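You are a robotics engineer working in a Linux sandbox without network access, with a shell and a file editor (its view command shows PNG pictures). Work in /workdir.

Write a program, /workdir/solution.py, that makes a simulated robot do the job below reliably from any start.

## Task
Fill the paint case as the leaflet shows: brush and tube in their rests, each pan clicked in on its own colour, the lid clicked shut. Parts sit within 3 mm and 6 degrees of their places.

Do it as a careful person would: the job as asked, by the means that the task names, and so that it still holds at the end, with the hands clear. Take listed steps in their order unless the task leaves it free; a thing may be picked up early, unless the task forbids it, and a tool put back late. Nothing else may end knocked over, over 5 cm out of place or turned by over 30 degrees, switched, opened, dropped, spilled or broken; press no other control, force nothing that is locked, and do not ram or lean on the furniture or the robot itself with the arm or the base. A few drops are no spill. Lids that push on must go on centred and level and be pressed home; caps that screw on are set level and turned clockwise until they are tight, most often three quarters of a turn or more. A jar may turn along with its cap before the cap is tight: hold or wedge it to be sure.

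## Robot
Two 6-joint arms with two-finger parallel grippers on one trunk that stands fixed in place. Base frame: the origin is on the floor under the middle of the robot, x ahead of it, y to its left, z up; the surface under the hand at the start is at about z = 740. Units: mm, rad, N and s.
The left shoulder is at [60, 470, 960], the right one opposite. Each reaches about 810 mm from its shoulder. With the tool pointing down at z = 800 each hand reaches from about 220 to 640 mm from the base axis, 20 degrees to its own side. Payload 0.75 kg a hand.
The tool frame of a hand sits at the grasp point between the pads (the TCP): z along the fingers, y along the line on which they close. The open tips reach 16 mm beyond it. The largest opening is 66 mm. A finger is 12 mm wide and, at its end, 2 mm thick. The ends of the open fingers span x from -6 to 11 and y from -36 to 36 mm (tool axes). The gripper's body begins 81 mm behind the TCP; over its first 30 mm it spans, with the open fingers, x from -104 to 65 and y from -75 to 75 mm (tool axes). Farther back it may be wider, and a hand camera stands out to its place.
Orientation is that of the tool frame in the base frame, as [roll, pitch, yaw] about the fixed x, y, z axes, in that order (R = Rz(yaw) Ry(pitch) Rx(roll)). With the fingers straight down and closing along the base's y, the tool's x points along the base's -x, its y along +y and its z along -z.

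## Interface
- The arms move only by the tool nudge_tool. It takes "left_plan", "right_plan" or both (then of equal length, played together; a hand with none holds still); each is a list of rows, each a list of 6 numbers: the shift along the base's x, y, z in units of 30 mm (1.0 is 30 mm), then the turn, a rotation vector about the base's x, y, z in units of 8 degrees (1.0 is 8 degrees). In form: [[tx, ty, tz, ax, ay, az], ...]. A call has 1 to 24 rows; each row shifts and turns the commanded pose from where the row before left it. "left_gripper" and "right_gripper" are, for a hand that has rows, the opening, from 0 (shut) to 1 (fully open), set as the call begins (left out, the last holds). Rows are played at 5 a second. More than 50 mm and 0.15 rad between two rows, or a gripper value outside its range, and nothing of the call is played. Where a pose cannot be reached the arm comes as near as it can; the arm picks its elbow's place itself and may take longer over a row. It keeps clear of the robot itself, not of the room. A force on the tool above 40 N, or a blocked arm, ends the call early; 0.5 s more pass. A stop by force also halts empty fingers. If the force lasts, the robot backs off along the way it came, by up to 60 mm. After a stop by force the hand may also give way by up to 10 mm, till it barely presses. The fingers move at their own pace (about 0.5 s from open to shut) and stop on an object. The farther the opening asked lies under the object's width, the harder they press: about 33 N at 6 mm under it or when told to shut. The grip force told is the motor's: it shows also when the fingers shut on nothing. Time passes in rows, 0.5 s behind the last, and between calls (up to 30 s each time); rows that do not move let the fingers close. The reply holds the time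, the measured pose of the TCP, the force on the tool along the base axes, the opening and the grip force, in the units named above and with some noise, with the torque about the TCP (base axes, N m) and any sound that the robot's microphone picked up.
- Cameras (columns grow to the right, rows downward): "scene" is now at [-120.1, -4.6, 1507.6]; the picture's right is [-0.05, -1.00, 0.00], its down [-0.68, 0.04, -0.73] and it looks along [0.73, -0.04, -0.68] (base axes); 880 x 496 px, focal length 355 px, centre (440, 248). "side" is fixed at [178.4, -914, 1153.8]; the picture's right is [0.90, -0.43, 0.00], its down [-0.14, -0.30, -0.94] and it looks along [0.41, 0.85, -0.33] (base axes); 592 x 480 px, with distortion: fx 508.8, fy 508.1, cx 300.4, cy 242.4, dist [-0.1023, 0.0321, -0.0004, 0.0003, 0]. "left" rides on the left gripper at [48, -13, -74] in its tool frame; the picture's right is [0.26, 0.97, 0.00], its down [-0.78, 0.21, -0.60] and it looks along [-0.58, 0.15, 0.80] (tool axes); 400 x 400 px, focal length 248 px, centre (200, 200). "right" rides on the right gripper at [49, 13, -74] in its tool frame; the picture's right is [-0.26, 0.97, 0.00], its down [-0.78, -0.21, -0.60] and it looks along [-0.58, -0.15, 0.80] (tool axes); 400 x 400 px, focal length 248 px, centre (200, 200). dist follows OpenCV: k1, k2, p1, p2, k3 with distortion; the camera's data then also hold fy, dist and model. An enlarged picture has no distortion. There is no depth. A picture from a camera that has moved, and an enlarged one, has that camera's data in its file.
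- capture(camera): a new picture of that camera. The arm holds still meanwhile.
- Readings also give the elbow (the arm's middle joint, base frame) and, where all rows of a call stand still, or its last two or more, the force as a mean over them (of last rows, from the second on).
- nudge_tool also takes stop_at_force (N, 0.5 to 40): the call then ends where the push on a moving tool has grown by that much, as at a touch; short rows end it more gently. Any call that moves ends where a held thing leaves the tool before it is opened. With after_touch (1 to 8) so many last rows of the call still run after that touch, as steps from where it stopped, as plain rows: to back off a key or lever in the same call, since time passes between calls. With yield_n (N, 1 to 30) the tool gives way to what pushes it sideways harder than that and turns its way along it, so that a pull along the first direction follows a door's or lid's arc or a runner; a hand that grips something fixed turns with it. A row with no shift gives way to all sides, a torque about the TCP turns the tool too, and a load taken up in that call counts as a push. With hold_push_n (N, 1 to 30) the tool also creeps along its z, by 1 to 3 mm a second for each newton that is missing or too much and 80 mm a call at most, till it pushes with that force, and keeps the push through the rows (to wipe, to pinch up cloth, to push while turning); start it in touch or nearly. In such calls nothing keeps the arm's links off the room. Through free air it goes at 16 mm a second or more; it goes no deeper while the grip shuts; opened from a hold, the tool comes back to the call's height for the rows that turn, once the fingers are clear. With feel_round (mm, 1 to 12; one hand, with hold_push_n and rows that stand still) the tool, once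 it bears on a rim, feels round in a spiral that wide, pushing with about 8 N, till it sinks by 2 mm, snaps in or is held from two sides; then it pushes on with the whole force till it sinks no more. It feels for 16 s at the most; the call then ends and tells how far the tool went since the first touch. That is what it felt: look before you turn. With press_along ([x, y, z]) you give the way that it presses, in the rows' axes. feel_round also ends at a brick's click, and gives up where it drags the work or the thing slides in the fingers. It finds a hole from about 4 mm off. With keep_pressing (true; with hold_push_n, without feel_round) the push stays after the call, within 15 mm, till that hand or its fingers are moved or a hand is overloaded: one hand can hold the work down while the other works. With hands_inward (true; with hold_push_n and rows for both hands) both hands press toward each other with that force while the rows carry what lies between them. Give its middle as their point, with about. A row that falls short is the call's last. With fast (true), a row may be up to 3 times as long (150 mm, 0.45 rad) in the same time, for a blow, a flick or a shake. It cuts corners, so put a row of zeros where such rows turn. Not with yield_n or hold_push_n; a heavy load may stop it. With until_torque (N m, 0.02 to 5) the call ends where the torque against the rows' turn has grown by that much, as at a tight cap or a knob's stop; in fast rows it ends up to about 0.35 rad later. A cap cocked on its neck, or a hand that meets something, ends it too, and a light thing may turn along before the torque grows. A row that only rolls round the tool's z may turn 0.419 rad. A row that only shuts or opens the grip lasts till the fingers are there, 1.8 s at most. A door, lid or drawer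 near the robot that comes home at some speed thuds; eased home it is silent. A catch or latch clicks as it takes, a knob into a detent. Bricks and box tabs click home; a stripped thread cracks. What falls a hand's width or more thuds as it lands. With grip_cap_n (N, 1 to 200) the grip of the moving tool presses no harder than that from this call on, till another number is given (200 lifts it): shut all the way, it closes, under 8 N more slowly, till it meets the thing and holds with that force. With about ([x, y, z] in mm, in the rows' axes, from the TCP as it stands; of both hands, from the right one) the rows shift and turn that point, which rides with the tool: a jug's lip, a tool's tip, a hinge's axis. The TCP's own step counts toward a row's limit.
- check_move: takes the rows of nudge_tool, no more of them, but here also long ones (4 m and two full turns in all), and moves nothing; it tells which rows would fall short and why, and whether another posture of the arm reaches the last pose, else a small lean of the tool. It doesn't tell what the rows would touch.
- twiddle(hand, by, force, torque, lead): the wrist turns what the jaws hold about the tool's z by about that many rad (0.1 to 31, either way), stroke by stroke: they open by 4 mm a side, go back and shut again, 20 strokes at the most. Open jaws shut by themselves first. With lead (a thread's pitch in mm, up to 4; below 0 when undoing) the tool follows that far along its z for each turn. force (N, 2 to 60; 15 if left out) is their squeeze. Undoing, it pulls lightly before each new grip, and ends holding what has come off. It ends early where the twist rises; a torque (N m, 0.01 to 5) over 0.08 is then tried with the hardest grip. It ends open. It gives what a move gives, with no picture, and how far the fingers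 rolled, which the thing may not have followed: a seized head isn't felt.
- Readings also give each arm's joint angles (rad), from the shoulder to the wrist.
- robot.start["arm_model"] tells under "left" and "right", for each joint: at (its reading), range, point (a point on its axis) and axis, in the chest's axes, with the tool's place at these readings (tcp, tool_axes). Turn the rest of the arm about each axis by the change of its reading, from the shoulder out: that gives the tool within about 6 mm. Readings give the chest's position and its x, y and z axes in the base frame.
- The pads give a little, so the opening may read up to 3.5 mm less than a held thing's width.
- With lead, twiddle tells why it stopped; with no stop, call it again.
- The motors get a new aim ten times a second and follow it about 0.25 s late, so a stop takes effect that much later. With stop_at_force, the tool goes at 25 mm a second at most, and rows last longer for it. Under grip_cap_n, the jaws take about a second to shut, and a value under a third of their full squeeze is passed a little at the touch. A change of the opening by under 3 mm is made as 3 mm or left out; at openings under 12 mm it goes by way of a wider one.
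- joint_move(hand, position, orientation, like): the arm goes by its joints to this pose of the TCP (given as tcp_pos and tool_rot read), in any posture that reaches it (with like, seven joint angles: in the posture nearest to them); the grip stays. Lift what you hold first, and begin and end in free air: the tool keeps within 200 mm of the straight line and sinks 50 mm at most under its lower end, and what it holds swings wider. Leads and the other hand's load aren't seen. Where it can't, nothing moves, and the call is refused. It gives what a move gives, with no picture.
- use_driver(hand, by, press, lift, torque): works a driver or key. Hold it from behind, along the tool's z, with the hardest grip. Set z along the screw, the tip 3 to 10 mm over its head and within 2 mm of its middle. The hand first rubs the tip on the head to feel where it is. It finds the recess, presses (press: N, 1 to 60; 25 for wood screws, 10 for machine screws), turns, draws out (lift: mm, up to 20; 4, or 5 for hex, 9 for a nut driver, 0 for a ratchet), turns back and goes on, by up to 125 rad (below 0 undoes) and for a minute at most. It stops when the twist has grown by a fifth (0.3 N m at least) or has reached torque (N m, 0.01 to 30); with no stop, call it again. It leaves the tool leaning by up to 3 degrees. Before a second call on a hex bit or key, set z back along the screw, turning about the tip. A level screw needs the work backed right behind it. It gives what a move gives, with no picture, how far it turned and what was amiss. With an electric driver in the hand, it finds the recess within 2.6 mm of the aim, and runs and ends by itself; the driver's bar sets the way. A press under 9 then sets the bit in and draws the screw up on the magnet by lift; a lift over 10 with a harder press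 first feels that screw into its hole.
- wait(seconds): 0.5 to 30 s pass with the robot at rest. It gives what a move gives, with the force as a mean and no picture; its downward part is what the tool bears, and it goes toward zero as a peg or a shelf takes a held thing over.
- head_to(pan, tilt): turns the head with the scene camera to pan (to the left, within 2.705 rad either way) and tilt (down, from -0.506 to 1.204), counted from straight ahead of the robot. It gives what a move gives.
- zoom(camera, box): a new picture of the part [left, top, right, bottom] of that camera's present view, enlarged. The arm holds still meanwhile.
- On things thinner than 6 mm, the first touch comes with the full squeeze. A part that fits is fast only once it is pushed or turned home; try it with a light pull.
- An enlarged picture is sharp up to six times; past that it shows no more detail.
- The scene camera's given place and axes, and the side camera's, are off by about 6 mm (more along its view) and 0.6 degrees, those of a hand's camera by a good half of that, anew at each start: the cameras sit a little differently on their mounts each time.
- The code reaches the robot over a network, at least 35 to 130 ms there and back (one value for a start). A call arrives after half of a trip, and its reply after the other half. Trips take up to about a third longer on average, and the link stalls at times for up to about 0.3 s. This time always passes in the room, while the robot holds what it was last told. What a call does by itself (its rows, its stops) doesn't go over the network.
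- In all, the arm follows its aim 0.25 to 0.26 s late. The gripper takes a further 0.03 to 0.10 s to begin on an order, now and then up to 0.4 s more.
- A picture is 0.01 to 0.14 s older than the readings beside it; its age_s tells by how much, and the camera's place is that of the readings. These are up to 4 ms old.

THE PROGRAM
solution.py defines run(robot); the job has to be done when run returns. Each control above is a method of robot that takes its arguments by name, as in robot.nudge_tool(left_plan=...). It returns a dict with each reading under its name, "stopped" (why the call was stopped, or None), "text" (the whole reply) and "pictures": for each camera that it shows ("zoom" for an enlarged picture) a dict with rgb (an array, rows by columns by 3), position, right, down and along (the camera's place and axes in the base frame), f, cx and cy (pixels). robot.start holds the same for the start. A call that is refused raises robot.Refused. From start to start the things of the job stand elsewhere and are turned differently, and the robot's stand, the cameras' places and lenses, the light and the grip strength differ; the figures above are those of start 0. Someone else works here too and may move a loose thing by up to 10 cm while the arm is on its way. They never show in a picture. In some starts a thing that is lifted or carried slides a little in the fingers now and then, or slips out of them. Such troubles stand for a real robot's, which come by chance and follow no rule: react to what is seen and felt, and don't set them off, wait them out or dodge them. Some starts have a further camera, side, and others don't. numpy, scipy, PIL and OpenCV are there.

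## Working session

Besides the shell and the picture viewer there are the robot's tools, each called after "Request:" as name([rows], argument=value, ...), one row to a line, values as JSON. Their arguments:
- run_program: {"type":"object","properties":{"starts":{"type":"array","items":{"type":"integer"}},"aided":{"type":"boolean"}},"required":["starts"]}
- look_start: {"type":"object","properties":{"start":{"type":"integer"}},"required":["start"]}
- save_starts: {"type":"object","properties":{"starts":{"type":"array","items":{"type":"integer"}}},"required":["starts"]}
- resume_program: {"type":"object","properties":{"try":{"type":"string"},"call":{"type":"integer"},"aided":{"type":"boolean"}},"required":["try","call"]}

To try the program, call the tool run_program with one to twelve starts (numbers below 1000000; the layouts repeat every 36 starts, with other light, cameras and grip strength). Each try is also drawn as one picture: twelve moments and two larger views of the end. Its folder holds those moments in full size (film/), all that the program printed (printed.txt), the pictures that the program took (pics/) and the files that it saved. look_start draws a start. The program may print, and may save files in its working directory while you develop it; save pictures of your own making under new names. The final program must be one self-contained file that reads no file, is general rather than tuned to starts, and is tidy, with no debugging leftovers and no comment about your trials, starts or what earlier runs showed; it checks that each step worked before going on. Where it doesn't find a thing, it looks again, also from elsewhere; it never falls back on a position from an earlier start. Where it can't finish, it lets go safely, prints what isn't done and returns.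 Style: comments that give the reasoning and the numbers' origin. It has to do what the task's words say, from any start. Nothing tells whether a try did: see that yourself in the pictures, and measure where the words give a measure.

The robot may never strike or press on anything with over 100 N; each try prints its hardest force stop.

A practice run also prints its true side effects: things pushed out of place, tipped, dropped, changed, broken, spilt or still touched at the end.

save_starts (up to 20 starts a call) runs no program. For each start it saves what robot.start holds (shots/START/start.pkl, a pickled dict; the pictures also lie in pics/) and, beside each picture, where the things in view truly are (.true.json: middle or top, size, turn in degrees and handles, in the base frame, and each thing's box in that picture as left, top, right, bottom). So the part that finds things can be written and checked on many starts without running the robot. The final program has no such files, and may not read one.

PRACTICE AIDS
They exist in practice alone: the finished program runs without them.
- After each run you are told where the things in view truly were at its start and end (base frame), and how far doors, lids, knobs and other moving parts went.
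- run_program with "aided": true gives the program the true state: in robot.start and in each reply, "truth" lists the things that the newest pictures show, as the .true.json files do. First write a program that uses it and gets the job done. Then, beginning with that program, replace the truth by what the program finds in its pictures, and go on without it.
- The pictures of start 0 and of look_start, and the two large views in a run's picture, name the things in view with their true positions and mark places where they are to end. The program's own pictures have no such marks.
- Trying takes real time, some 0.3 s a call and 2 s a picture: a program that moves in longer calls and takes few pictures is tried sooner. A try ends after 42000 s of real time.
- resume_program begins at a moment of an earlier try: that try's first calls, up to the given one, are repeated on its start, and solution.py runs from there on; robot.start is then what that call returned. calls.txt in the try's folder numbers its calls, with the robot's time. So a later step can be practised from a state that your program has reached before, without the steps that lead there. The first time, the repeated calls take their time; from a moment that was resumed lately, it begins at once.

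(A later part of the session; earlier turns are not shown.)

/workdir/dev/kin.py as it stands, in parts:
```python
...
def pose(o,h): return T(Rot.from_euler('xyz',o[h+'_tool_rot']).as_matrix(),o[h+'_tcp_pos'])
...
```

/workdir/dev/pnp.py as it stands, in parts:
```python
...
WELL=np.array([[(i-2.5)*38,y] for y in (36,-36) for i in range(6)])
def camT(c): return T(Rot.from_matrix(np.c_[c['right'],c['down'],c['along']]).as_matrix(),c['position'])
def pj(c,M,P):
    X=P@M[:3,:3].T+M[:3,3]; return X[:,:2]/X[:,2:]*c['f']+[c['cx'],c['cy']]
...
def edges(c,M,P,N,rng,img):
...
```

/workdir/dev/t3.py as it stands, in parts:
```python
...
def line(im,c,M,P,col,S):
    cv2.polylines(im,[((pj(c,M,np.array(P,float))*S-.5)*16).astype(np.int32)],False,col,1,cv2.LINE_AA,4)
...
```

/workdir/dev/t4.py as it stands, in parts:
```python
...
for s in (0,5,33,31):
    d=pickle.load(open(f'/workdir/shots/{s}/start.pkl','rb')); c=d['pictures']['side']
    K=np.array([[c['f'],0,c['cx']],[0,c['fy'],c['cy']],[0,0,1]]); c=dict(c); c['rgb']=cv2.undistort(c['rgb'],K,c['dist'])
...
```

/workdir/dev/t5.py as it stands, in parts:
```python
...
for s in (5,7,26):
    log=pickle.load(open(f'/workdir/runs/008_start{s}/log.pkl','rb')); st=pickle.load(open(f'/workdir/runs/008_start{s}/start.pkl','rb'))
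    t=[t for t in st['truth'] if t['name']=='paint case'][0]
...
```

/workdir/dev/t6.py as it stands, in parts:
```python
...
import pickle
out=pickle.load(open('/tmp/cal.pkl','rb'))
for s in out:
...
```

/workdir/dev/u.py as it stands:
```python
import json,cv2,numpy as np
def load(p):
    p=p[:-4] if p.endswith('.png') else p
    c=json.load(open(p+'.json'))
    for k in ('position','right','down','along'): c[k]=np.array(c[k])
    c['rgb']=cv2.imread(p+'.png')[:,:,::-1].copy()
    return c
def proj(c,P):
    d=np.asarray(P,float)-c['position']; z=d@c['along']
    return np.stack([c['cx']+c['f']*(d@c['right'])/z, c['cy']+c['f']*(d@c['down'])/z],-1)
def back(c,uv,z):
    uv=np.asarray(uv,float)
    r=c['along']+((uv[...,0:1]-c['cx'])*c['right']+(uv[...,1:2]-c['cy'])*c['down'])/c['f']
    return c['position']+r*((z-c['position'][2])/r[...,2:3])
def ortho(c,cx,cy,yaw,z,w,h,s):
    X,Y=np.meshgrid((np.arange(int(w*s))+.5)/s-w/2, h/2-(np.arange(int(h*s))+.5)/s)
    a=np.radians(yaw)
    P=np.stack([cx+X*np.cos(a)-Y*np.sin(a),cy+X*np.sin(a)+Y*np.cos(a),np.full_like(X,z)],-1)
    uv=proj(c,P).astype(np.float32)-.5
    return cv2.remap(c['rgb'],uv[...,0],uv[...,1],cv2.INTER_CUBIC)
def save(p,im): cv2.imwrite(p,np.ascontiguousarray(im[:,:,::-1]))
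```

View /workdir/pics/a.png

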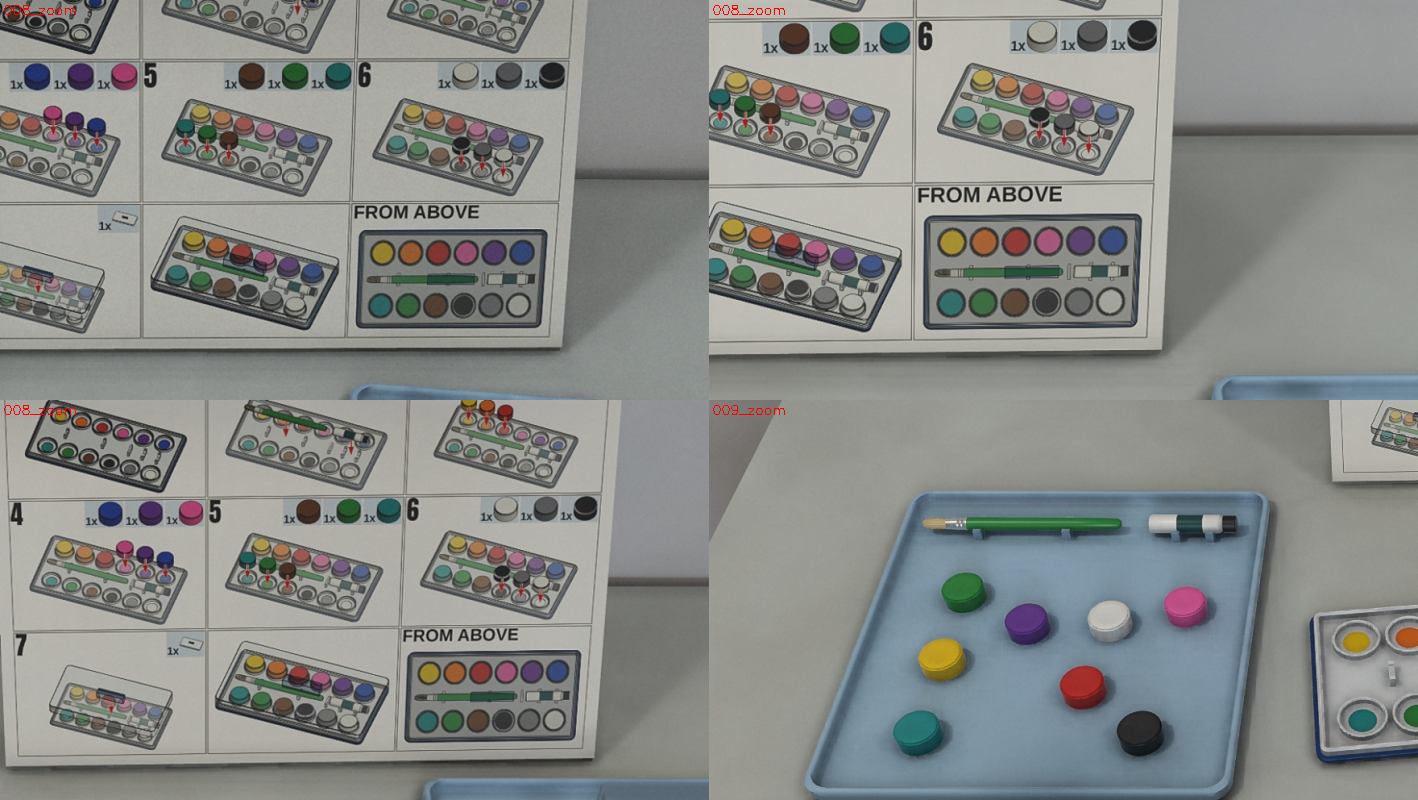

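```bash
cd /workdir/dev; cat > t7.py <<'E'
from pnp import *
c=load('/workdir/runs/008_start26/pics/008_zoom'); s=496/400
uv=(np.array([(952,242),(984,242),(1016,241),(1048,241),(1080,240),(1112,240),(951,303),(983,303),(1015,303),(1047,303),(1078,302),(1110,302)],float)-[709,0])*s
im=c['rgb']; 
# refine the centres of the coloured discs
ref=[]
for u,v in uv:
    col=np.median(im[int(v)-4:int(v)+5,int(u)-4:int(u)+5].reshape(-1,3),0); w=im[int(v)-19:int(v)+20,int(u)-19:int(u)+20].astype(float)
    m=(np.linalg.norm(w-col,axis=2)<22); l,_=ni.label(m); y,x=np.nonzero(l==l[19,19]); ref.append([x.mean()+int(u)-19,y.mean()+int(v)-19])
ref=np.array(ref)[:9]; S=5
H,_=cv2.findHomography(ref,(WELL[:9]*[1,-1]+[140,30])*S-.5)
a=cv2.warpPerspective(im,H,(280*S,60*S),flags=cv2.INTER_CUBIC)
def ruler(a):
    for x in range(-130,140,10):
        cv2.line(a,((x+140)*S,0),((x+140)*S,25),(255,0,0)); cv2.putText(a,str(x),((x+140)*S-14,40),0,.4,(255,0,0))
    return a
c=load('/workdir/runs/008_start5/pics/009_zoom')
P=back(c,(np.array([(918,730),(941,655),(963,589),(1139,730)])-[709,400+2])*s,758); print(P)
d=P.mean(0)-np.mean([(450,375,758),(515,375,758),(580,375,758),(450,225,758)],0)
b=ortho(c,650+d[0],346-38.7+d[1],-90,754,280,50,S)
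c=load('/workdir/runs/008_start5/pics/010_zoom')
e=ortho(c,545+d[0],-365+d[1],0,744,280,170,S)
save('/workdir/pics/a.png',np.vstack([ruler(a),ruler(b),ruler(e)]))
E
python3 t7.py
```

```text
[[440.15502521 362.61729681 758.        ]
 [504.6458379  363.44547475 758.        ]
 [566.49242066 362.98221566 758.        ]
 [440.05360105 217.72564872 758.        ]]
```

View /workdir/pics/a.png

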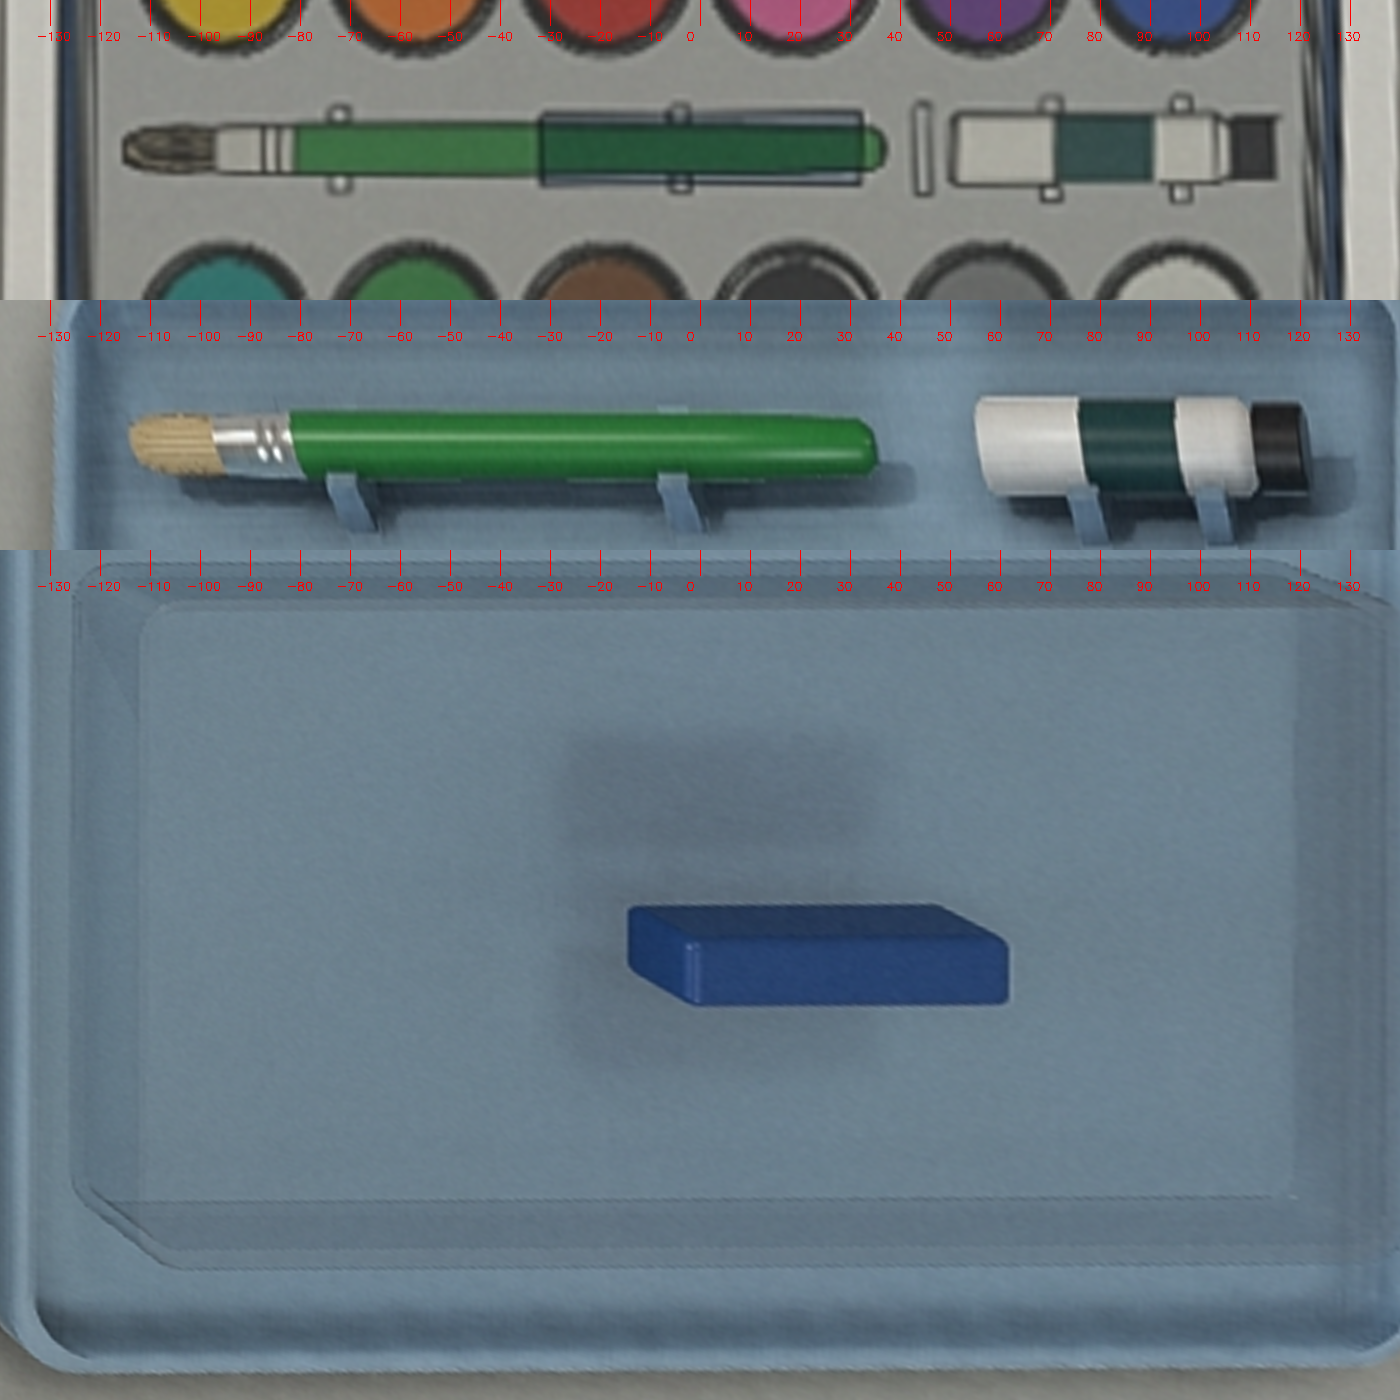

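```bash
cd /workdir/dev
cat > t8.py <<'E'
from pnp import *
import pickle,json,collections
# nominal mount and stiffness
Ms=collections.defaultdict(list)
for s in (5,7,26):
    for h,o,c in pickle.load(open(f'/workdir/runs/008_start{s}/log.pkl','rb')): Ms[h].append(np.linalg.inv(pose(o,h))@camT(c))
for h in Ms: print(h,np.median(Ms[h],0)[:3].round(4).tolist(),np.std(Ms[h],0)[:3].round(4).tolist())
# edge bias with gamma
out=pickle.load(open('/tmp/cal.pkl','rb'))
for s in out:
  for h in('left','right'):
    res=[]
    for gam in(1,1.6,2.2,2.8):
        b=[]
        for x in [x for x in out[s] if x[0]==h and x[4]>=7][:4]:
            c,M=x[2],x[3]; a=np.arange(24)*np.pi/12; N=np.tile(np.c_[np.cos(a),np.sin(a),0*a],(10,1)); C=np.repeat(np.c_[WELL,np.zeros(12)][:10],24,0)
            img=(255*(c['rgb'].min(2)/255.)**gam).astype(np.float32); e,n,k=edges(c,M,C+10*N,N,2.5,img)
            b+=list(((e-pj(c,M,C+10*N))*n).sum(1)[k])
        res.append(round(float(np.median(b)),2))
    print(s,h,res)
# colours
col=collections.defaultdict(list)
for s in range(36):
    d=pickle.load(open(f'/workdir/shots/{s}/start.pkl','rb'))
    for cam in('scene','left','right'):
        c=d['pictures'][cam]; im=c['rgb'].astype(float)
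        G=np.stack(np.meshgrid(np.arange(230,370,8),np.arange(-400,400,8),[740]),-1).reshape(-1,3); uv=proj(c,G).astype(int); k=(uv>0).all(1)&(uv[:,0]<im.shape[1])&(uv[:,1]<im.shape[0])
        px=im[uv[k,1],uv[k,0]]; px=px[px.max(1)>100]
        if len(px)<50: continue
        w=np.median(px,0); col['w'+cam].append(w)
        for t in json.load(open(f'/workdir/shots/{s}/pics/000_{cam}.true.json'))['things']:
            if 'pan' in t['name'] and 'box' in t:
                l,tp,r,b=t['box']
                if not .75<(r-l)/max(1,b-tp)<1.35 or r-l<11 or min(l,tp)<3 or max(r,b)>396 and cam!='scene': continue
                u,v=(l+r)//2,(tp+b)//2; m=2 if cam!='scene' else 1
                col[t['name'].split()[0]].append(np.median(im[v-m:v+m+1,u-m:u+m+1].reshape(-1,3),0)/w)
                if cam!='scene' and r+8<400: col['tray'].append(im[v,r+7]/w)
for k,v in col.items():
    v=np.array(v); n=np.linalg.norm(v,axis=1); u=v/n[:,None]; m=np.median(u,0); m/=np.linalg.norm(m); ang=np.degrees(np.arccos(np.clip(u@m,-1,1)))
    print(k,len(v),np.median(v,0).round(2),'ang',np.percentile(ang,[50,90]).round(1),'lum',np.percentile(n/np.median(n),[5,25,75,95]).round(2))
E
python3 t8.py
```

```text
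left [[0.2559, -0.7756, -0.5772, 48.2488], [0.9667, 0.2052, 0.1528, -12.4908], [-0.0002, -0.5969, 0.8023, -73.7449]] [[0.0009, 0.0008, 0.001, 0.7835], [0.0002, 0.001, 0.001, 0.6408], [0.001, 0.001, 0.0008, 0.4258]]
right [[-0.2561, -0.7755, -0.577, 48.667], [0.9666, -0.2055, -0.1529, 12.5559], [0.0002, -0.597, 0.8022, -73.6545]] [[0.0008, 0.0006, 0.0009, 0.3419], [0.0002, 0.001, 0.0012, 0.3141], [0.0013, 0.0008, 0.0006, 0.1607]]
5 left [-0.65, -0.43, -0.25, -0.11]
5 right [-0.46, -0.32, -0.21, -0.12]
7 left [-0.39, -0.26, -0.16, -0.08]
7 right [-0.23, -0.17, -0.13, -0.1]
26 left [-0.2, -0.14, -0.1, -0.06]
26 right [-0.18, -0.15, -0.13, -0.11]
wscene 36 [161.5 165.  159. ] ang [0.9 2.5] lum [0.93 0.95 1.05 1.14]
teal 59 [0.27 0.8  0.83] ang [0.3 0.7] lum [0.94 0.98 1.03 1.07]
red 61 [1.12 0.32 0.3 ] ang [0.3 0.8] lum [0.94 0.98 1.03 1.06]
black 61 [0.31 0.31 0.33] ang [0.5 0.9] lum [0.92 0.97 1.03 1.09]
yellow 51 [1.31 1.1  0.25] ang [0.6 1.3] lum [0.93 0.97 1.03 1.05]
purple 60 [0.62 0.38 0.87] ang [0.4 0.6] lum [0.92 0.98 1.03 1.06]
blue 56 [0.31 0.45 0.98] ang [0.4 0.7] lum [0.94 0.98 1.03 1.06]
brown 52 [0.65 0.43 0.32] ang [0.3 0.8] lum [0.95 0.97 1.03 1.06]
orange 50 [1.31 0.66 0.28] ang [0.5 1.5] lum [0.93 0.96 1.03 1.06]
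wleft 30 [178.5 175.  170. ] ang [1.2 2.6] lum [0.91 0.95 1.07 1.15]
tray 347 [0.8  0.94 1.08] ang [0.4 0.8] lum [0.26 0.95 1.04 1.09]
white 53 [1.27 1.26 1.28] ang [0.3 0.6] lum [0.94 0.97 1.03 1.06]
green 50 [0.34 0.79 0.42] ang [0.4 0.7] lum [0.95 0.98 1.03 1.07]
pink 50 [1.29 0.56 0.96] ang [0.5 1.1] lum [0.95 0.98 1.03 1.07]
wright 36 [169.5  173.   170.25] ang [1.  2.5] lum [0.82 0.94 1.09 1.24]
grey 40 [0.73 0.74 0.8 ] ang [0.2 0.5] lum [0.93 0.97 1.03 1.07]
```

```bash
cd /workdir; ls; cat dev/u.py; cat dev/kin.py
```

```text
dev
mont.py
pics
runs
shots
solution.py
start0
summ.py
import json,cv2,numpy as np
def load(p):
    p=p[:-4] if p.endswith('.png') else p
    c=json.load(open(p+'.json'))
    for k in ('position','right','down','along'): c[k]=np.array(c[k])
    c['rgb']=cv2.imread(p+'.png')[:,:,::-1].copy()
    return c
def proj(c,P):
    d=np.asarray(P,float)-c['position']; z=d@c['along']
    return np.stack([c['cx']+c['f']*(d@c['right'])/z, c['cy']+c['f']*(d@c['down'])/z],-1)
def back(c,uv,z):
    uv=np.asarray(uv,float)
    r=c['along']+((uv[...,0:1]-c['cx'])*c['right']+(uv[...,1:2]-c['cy'])*c['down'])/c['f']
    return c['position']+r*((z-c['position'][2])/r[...,2:3])
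def ortho(c,cx,cy,yaw,z,w,h,s):
    X,Y=np.meshgrid((np.arange(int(w*s))+.5)/s-w/2, h/2-(np.arange(int(h*s))+.5)/s)
    a=np.radians(yaw)
    P=np.stack([cx+X*np.cos(a)-Y*np.sin(a),cy+X*np.sin(a)+Y*np.cos(a),np.full_like(X,z)],-1)
    uv=proj(c,P).astype(np.float32)-.5
    return cv2.remap(c['rgb'],uv[...,0],uv[...,1],cv2.INTER_CUBIC)
def save(p,im): cv2.imwrite(p,np.ascontiguousarray(im[:,:,::-1]))
import numpy as np
from scipy.spatial.transform import Rotation as Rot
def rv(v): return Rot.from_rotvec(np.asarray(v,float)).as_matrix()
def vr(R): return Rot.from_matrix(R).as_rotvec()
def T(R,p):
    M=np.eye(4); M[:3,:3]=R; M[:3,3]=p; return M
J6=[0,1,3,4,5,6]
class Kin:
    def __init__(s,start,h):
        m=start['arm_model'][h]; c=np.array(start['chest position'])
        s.q0=np.array(m['at'])[J6]; s.rng=np.array(m['range'])[J6]
        s.pt=np.array(m['point'])[J6]+c; ax=np.array(m['axis'])[J6]; s.ax=ax/np.linalg.norm(ax,axis=1)[:,None]
        s.T0=T(Rot.from_matrix(np.array(m['tool_axes']).T).as_matrix(),np.array(m['tcp'])+c)
    def fk(s,q,jac=False):
        M=np.eye(4); A=[];P=[]
        for a,p,d in zip(s.ax,s.pt,q-s.q0):
            A.append(M[:3,:3]@a); P.append(M[:3,:3]@p+M[:3,3])
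            R=rv(a*d); M=M@T(R,p-R@p)
        M=M@s.T0
        if not jac: return M
        A=np.array(A);P=np.array(P)
        return M,np.vstack([np.cross(A,M[:3,3]-P).T,A.T])
    def ik(s,G,q):
        q=q.copy()
        for i in range(50):
            M,J=s.fk(q,True); e=np.r_[G[:3,3]-M[:3,3],200*vr(G[:3,:3]@M[:3,:3].T)]
            if np.linalg.norm(e)<.01: break
            J=J*np.r_[1,1,1,200,200,200][:,None]
            d=np.linalg.solve(J.T@J+10*np.eye(6),J.T@e); d*=min(1,.3/abs(d).max()); q=np.clip(q+d,s.rng[:,0],s.rng[:,1])
        return q,np.linalg.norm(e)
def pose(o,h): return T(Rot.from_euler('xyz',o[h+'_tool_rot']).as_matrix(),o[h+'_tcp_pos'])
def joints(o,h): return np.array(o[h+'_joint angles'])[J6]
def toolR(az,tilt=0,spin=0):
    "fingers lean by tilt deg toward azimuth az; camera on the near side for spin 0"
    R0=np.diag([-1.,1,-1])
    return rv([0,0,np.radians(az)])@rv([0,-np.radians(tilt),0])@R0@rv([0,0,np.radians(spin)])
class Arm:
    def __init__(s,robot,h):
        s.r=robot;s.h=h;s.k=Kin(robot.start,h); s.o=robot.start; s.cmd=pose(s.o,h)
    def rows(s,Gs,step=30,rstep=7,n=None):
        rows=[];c=s.cmd
        for G in Gs:
            d=G[:3,3]-c[:3,3]; w=np.degrees(vr(G[:3,:3]@c[:3,:3].T))
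            k=n or max(1,int(np.ceil(max(np.linalg.norm(d)/step,np.linalg.norm(w)/rstep))))
            rows+= [list(map(float,np.r_[d/30/k,w/8/k]))]*k; c=G
        return rows
    def go(s,G,grip=None,step=30,rstep=7,n=None,still=0,**kw):
        Gs=G if isinstance(G,list) else [G]
        rows=s.rows(Gs,step,rstep,n)+[[0.]*6]*still
        if grip is not None: kw[s.h+'_gripper']=grip
        for i in range(0,len(rows),24):
            s.o=s.r.nudge_tool(**{s.h+'_plan':rows[i:i+24]},**kw)
            if s.o['stopped']: print('STOP',s.o['stopped']); break
        s.cmd=Gs[-1]
        return s.o
    def shift(s,d,**kw):
        G=s.cmd.copy(); G[:3,3]+=d; return s.go(G,**kw)
    @property
    def T(s): return pose(s.o,s.h)
    @property
    def q(s): return joints(s.o,s.h)
    @property
    def F(s): return np.array(s.o[s.h+'_ft_force'])
    def lag(s):
        return s.k.ik(s.cmd,s.q)[0]-s.k.ik(s.T,s.q)[0]
    def rep(s,tag=''):
        print(tag,'cmd',s.cmd[:3,3].round(1),'err',(s.T[:3,3]-s.cmd[:3,3]).round(1),'lag',(s.lag()*1000).round(1),'F',s.F,'w',s.o[s.h+'_width'],s.o[s.h+'_grip_force'],'t',s.o['time_s'])
np.set_printoptions(suppress=True,linewidth=200)
```

```bash
cd /workdir; cat dev/pnp.py; cat dev/t2.py; cat solution.py; ls runs; cat shots/0/pics/000_scene.true.json | head -60
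```

```text
import sys; sys.path.insert(0,'/workdir/dev')
from u import *; from kin import *
from scipy.optimize import least_squares
from scipy import ndimage as ni
WELL=np.array([[(i-2.5)*38,y] for y in (36,-36) for i in range(6)])
def camT(c): return T(Rot.from_matrix(np.c_[c['right'],c['down'],c['along']]).as_matrix(),c['position'])
def pj(c,M,P):
    X=P@M[:3,:3].T+M[:3,3]; return X[:,:2]/X[:,2:]*c['f']+[c['cx'],c['cy']]
def dT(x): return T(rv(x[3:6]),x[:3])
def dots(c):
    g=c['rgb'].min(2).astype(np.float32); out=[]
    from skimage_free import blobs
def blobs(c):
    g=c['rgb'].min(2); out=[]
    for th in (60,90,120,150,170):
        cs,_=cv2.findContours((g<th).astype(np.uint8),cv2.RETR_LIST,cv2.CHAIN_APPROX_NONE)
        for k in cs:
            if len(k)<25: continue
            e=cv2.fitEllipse(k); a=np.pi*e[1][0]*e[1][1]/4+1e-6
            if abs(cv2.contourArea(k)/a-1)<.03 and g[int(e[0][1])%g.shape[0],int(e[0][0])%g.shape[1]]<th and all(np.hypot(*(np.array(e[0])+.5-o))>5 for o in out): out.append(np.array(e[0])+.5)
    return np.array(out)
def edges(c,M,P,N,rng,img):
    uv=pj(c,M,P); 
    Tn=np.cross(N,[0,0,1.]); t=pj(c,M,P+.01*Tn)-uv; t/=np.linalg.norm(t,axis=1)[:,None]; n=np.c_[t[:,1],-t[:,0]]
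    n*=np.sign(((pj(c,M,P+.01*N)-uv)*n).sum(1))[:,None]
    s=np.arange(-rng,rng+.01,.25); q=(uv[:,None]+s[None,:,None]*n[:,None]-.5).astype(np.float32)
    pr=cv2.remap(img,q[...,0],q[...,1],cv2.INTER_CUBIC,borderValue=np.nan)
    d=ni.gaussian_filter1d(pr,3,axis=1,order=1,mode='nearest'); ok=np.isfinite(d).all(1); d=np.nan_to_num(d)
    i=d[:,1:-1].argmax(1)+1; r=np.arange(len(i)); a,b,cc=d[r,i-1],d[r,i],d[r,i+1]
    off=s[i]+.25*.5*(a-cc)/np.minimum(a-2*b+cc,-1e-6)
    ok&=(b>3)&(abs(off)<rng-.5)
    return uv+off[:,None]*n,n,ok
def fitcase(c,Wc,rad=10):
    M0=np.linalg.inv(camT(c))@Wc; B=blobs(c); P=np.c_[WELL,np.zeros(12)][:11]
    best=(0,)
    for dz in np.arange(-24,25,4):
      for dx in np.arange(-24,25,3):
        for dy in np.arange(-24,25,3):
            M=M0@T(np.eye(3),[dx,dy,dz]); D=np.linalg.norm(pj(c,M,P)[:,None]-B,axis=2).min(1); sc=np.exp(-D**2/100).sum()
            if sc>best[0]: best=(sc,M)
    M=best[1]
    for th in (14,12,8):
        D=np.linalg.norm(pj(c,M,P)[:,None]-B,axis=2); ok=D.min(1)<th; j=D.argmin(1)
        x=least_squares(lambda x:np.r_[(pj(c,M@dT(x),P[ok])-B[j[ok]]).ravel(),x[3:]*10],np.zeros(6)).x; M=M@dT(x)
    a=np.arange(24)*np.pi/12; N=np.tile(np.c_[np.cos(a),np.sin(a),0*a],(ok.sum(),1)); C=np.repeat(P[ok],24,0)
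    img=c['rgb'].min(2).astype(np.float32)
    for rng in (4,3,2):
        e,n,k=edges(c,M,C+rad*N,N,rng,img)
        r=least_squares(lambda x:((pj(c,M@dT(x),(C+x[6]*N)[k])-e[k])*n[k]).sum(1),np.r_[np.zeros(6),rad],loss='cauchy',f_scale=.3); M=M@dT(r.x); rad=r.x[6]
    return M,ok.sum(),np.median(abs(r.fun)),rad
if __name__=='__main__':
    import pickle
    log=pickle.load(open('runs/006_start0/log.pkl','rb'))
    Wc=T(rv([0,0,np.radians(-50)]),[540,-77,746])
    for h,o,c in log[5:]:
        M,n,res,rad=fitcase(c,Wc)
        Ct=Wc@np.linalg.inv(M); Cr=camT(c); Tr=pose(o,h); Tt=Ct@np.linalg.inv(Cr)@Tr
        print(n,round(res,2),round(rad,2),'cam err',(Ct[:3,3]-Cr[:3,3]).round(1),'rot',np.degrees(vr(Ct[:3,:3]@Cr[:3,:3].T)).round(2),'tcp',Tr[:3,3],'tcp err',(Tt[:3,3]-Tr[:3,3]).round(1),joints(o,h))
    print((np.linalg.inv(Tr)@Cr).round(3))
from pnp import *
import pickle
from scipy.sparse import lil_matrix
obs=[]
for s in range(36):
    d=pickle.load(open(f'/workdir/shots/{s}/start.pkl','rb'))
    for h in('left','right'):
        c=d['pictures'][h]; obs.append(dict(id=(s,h),c=c,M=np.linalg.inv(camT(c))@pose(d,h),w=d[h+'_width']))
for h,o,c in pickle.load(open('/workdir/runs/006_start0/log.pkl','rb'))[:4]:
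    obs.append(dict(id=(0,h),c=c,M=np.linalg.inv(camT(c))@pose(o,h),w=o[h+'_width']))
for h in('left','right'):
    Ms=np.array([np.linalg.inv(o['M']) for o in obs if o['id'][1]==h]); print(h,Ms.mean(0).round(4)[:3],Ms.std(0).max())
ids=sorted(set(o['id'] for o in obs))
# A_out, A_in, B_in, ridge slope(dx,dy per z), edge slope
g=np.array([9,1.5,16, 9,0,16, -1,0,16, .24,.55, -.5,.08])
def segs(g,w,sg):
    Ao,Ai,B=g[0:3],g[3:6],g[6:9]
    Rr=Ao+25*np.array([g[9],g[10],-1]); E=B+25*np.array([g[11],g[12],-1])
    t=np.linspace(.08,1,10)[:,None]; t2=np.linspace(.15,.85,6)[:,None]
    P=np.r_[Ao+t*(Rr-Ao),Ai+t2*(B-Ai),B+t*(E-B)]; D=np.r_[[Ao-Rr]*10,[B-Ai]*6,[E-B]*10]
    return (P+[0,w/2,0])*[1,sg,1],D*[1,sg,1]*sg
def model(o,g,x):
    a=[segs(g,o['w'],sg) for sg in(1,-1)]; P=np.r_[a[0][0],a[1][0]]; D=np.r_[a[0][1],a[1][1]]
    M=dT(x)@o['M']; uv=pj(o['c'],M,P); t=pj(o['c'],M,P+.001*D)-uv; t/=np.linalg.norm(t,axis=1)[:,None]
    return uv,np.c_[-t[:,1],t[:,0]]
def samp(img,q): q=(q-.5).astype(np.float32); return cv2.remap(img,q[...,0],q[...,1],cv2.INTER_LINEAR,borderMode=cv2.BORDER_REPLICATE)
X={i:np.zeros(6) for i in ids}
for o in obs: o['img']=o['c']['rgb'].max(2).astype(np.float32)
for o in obs[:72]:
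    uv,n=model(o,g,np.zeros(6)); G=np.stack(np.meshgrid(np.arange(-30,31),np.arange(-30,31)),-1).reshape(-1,1,2)
    im=np.clip(o['img'],70,130); sc=(samp(im,uv+G+4*n)-samp(im,uv+G-4*n)).sum(1); k=sc.argmax(); X[o['id']][:2]=G[k,0]*.41
for rng in(8,6,4,3,2):
    for o in obs:
        uv,n=model(o,g,X[o['id']]); s=np.arange(-rng,rng+.01,.25); pr=samp(o['img'],uv[:,None]+s[None,:,None]*n[:,None])
        d=ni.gaussian_filter1d(pr,3,axis=1,order=1,mode='nearest'); i=d[:,1:-1].argmax(1)+1; r=np.arange(len(i)); a,b,cc=d[r,i-1],d[r,i],d[r,i+1]
        off=s[i]+.125*(a-cc)/np.minimum(a-2*b+cc,-1e-6); o['ok']=(b>3)&(abs(off)<rng-.3); o['e']=uv+np.clip(off,-rng,rng)[:,None]*n; o['n']=n
    def f(p):
        r=[((model(o,p[:13],p[13+6*ids.index(o['id']):][:6])[0]-o['e'])*o['n']).sum(1)*o['ok'] for o in obs]
        return np.r_[np.concatenate(r),(p[13:].reshape(-1,6)*[.05,.05,.05,25,25,25]).ravel(),p[2]-p[5],p[8]-p[5],p[0]-p[3],(p[4]-p[7])*3,(p[4])*.2]
    p=np.r_[g,np.concatenate([X[i] for i in ids])]
    S=lil_matrix((len(f(p)),len(p))); S[:,:13]=1
    for k,o in enumerate(obs): j=13+6*ids.index(o['id']); S[52*k:52*k+52,j:j+6]=1
    for j in range(len(p)-13): S[52*len(obs)+j,13+j]=1
    r=least_squares(f,p,jac_sparsity=S,loss='soft_l1',f_scale=.3,x_scale='jac',max_nfev=25); p=r.x; g=p[:13]
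    for k,i in enumerate(ids): X[i]=p[13+6*k:][:6]
    print(g.round(3),np.median(abs(r.fun[:52*len(obs)])),np.mean([o['ok'].mean() for o in obs]))
A=np.array([X[i] for i in ids]); print(A.mean(0),A.std(0),abs(A).max(0)); print(X[(0,'right')],X[(0,'left')])
import sys; sys.path.insert(0,'/workdir/dev')
from pnp import *
import pickle
TIP=np.array([3.6,0,16.75])
def run(robot):
    L=Arm(robot,'left'); R=Arm(robot,'right'); log=[]
    def cap(A,box=None):
        o=robot.zoom(camera=A.h,box=box) if box else robot.capture(camera=A.h); c=o['pictures']['zoom' if box else A.h]
        log.append((A.h,{k:v for k,v in A.o.items() if k!='pictures'},c)); return c
    L.go(T(toolR(0),[250,450,1020]));R.go(T(toolR(0),[250,-450,1020]))
    cap(L);cap(R)
    robot.head_to(pan=0,tilt=.85); p=robot.capture(camera='scene')['pictures']['scene']
    for P in((800,-140,800),(560,290,750),(560,-330,750),(500,0,750)):
        u,v=proj(p,P); h=45 if P[0]<700 else 40
        robot.zoom(camera='scene',box=[int(u-h*1.77),int(v-h),int(u+h*1.77),int(v+h)])
    t=[t for t in robot.start['truth'] if t['name']=='paint case'][0]; cx,cy,_=t['centre']
    for A,sy in((L,470),(R,-470)):
        az=np.degrees(np.arctan2(cy-sy,cx-60)); D=np.hypot(cy-sy,cx-60); u=np.array([np.cos(np.radians(az)),np.sin(np.radians(az)),0])
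        for r,z,tl,sp,da in((550,880,0,0,0),(450,900,10,0,0),(600,840,20,0,0),(520,830,10,0,8),(600,850,15,80,0),(600,850,15,160,0),(560,950,-10,0,-6),(600,850,15,-80,0),(570,880,0,-160,0),(630,860,35,0,0),(400,960,15,0,0),(600,840,20,0,0)):
            r+=min(0,D-620); a=np.radians(az+da)
            A.go(T(toolR(az+da,tl,sp),[60+r*np.cos(a),sy+r*np.sin(a),z]),still=4); cap(A)
        A.go(T(toolR(0),[250,sy*.96,1020]))
    for x in (300,280,260,240,220):
        for tl in (20,):
            G=T(toolR(-66,tl),[x,0,753])@T(np.eye(3),-TIP); G1=G.copy(); G1[2,3]+=150
            print(x,robot.check_move(left_plan=L.rows([G1,G],n=1))['text'])
    pickle.dump(log,open('log.pkl','wb')); pickle.dump({k:v for k,v in robot.start.items() if k!='pictures'},open('start.pkl','wb'))
003_start0
004_start0
005_start0
006_start0
007_start0
008_start26
008_start5
008_start7
{"time_s": 0.0, "things": [{"name": "paint case", "centre": [540.0, -77.0, 747.0], "size": [256.0, 134.0, 15.0], "yaw": -50.0, "tilt": 0, "foot_top_z": [740.0, 755.0], "box": [407, 251, 499, 324]}, {"name": "short brush", "centre": [699.0, 314.0, 754.0], "size": [152.0, 10.0, 10.0], "yaw": -89.0, "tilt": 0, "foot_top_z": [749.0, 759.0]}, {"name": "paint tube", "centre": [649.0, 213.0, 751.0], "size": [66.0, 14.0, 14.0], "yaw": -12.0, "tilt": 0, "foot_top_z": [744.0, 758.0], "box": [351, 255, 361, 269]}, {"name": "teal paint pan", "centre": [498.0, 340.0, 751.0], "size": [30.0, 30.0, 14.0], "yaw": 91.0, "tilt": 0, "foot_top_z": [744.0, 758.0], "box": [296, 295, 309, 307]}, {"name": "red paint pan", "centre": [500.0, 265.0, 751.0], "size": [30.0, 30.0, 14.0], "yaw": 91.0, "tilt": 0, "foot_top_z": [744.0, 758.0], "box": [324, 294, 337, 305]}, {"name": "black paint pan", "centre": [501.0, 190.0, 751.0], "size": [30.0, 30.0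, 14.0], "yaw": 91.0, "tilt": 0, "foot_top_z": [744.0, 758.0], "box": [353, 292, 364, 304]}, {"name": "yellow paint pan", "centre": [563.0, 341.0, 751.0], "size": [30.0, 30.0, 14.0], "yaw": 91.0, "tilt": 0, "foot_top_z": [744.0, 758.0], "box": [301, 278, 313, 288]}, {"name": "purple paint pan", "centre": [557.0, 246.0, 751.0], "size": [30.0, 30.0, 14.0], "yaw": -151.0, "tilt": 0, "foot_top_z": [744.0, 758.0], "box": [335, 278, 347, 289]}, {"name": "white paint pan", "centre": [576.0, 180.0, 751.0], "size": [30.0, 30.0, 14.0], "yaw": -102.0, "tilt": 0, "foot_top_z": [744.0, 758.0], "box": [359, 272, 365, 282]}, {"name": "green paint pan", "centre": [628.0, 342.0, 751.0], "size": [30.0, 30.0, 14.0], "yaw": 91.0, "tilt": 0, "foot_top_z": [744.0, 758.0]}, {"name": "pink paint pan", "centre": [630.0, 267.0, 751.0], "size": [30.0, 30.0, 14.0], "yaw": 91.0, "tilt": 0, "foot_top_z": [744.0, 758.0], "box": [332, 260, 338, 270]}, {"name": "blue paint pan", "centre": [481.0, -283.0, 751.0], "size": [30.0, 30.0, 14.0], "yaw": 89.0, "tilt": 0, "foot_top_z": [744.0, 758.0], "box": [527, 290, 539, 301]}, {"name": "brown paint pan", "centre": [547.0, -313.0, 751.0], "size": [30.0, 30.0, 14.0], "yaw": -108.0, "tilt": 0, "foot_top_z": [744.0, 758.0], "box": [532, 272, 544, 282]}, {"name": "orange paint pan", "centre": [601.0, -293.0, 751.0], "size": [30.0, 30.0, 14.0], "yaw": 56.0, "tilt": 0, "foot_top_z": [744.0, 758.0], "box": [521, 259, 532, 269]}, {"name": "grey paint pan", "centre": [672.0, -303.0, 751.0], "size": [30.0, 30.0, 14.0], "yaw": 175.0, "tilt": 0, "foot_top_z": [744.0, 758.0], "box": [523, 246, 530, 252]}, {"name": "case lid", "centre": [578.0, -422.0, 762.0], "size": [256.0, 134.0, 37.0], "yaw": -1.0, "tilt": 0, "foot_top_z": [744.0, 781.0], "box": [539, 235, 611, 305]}]}
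```

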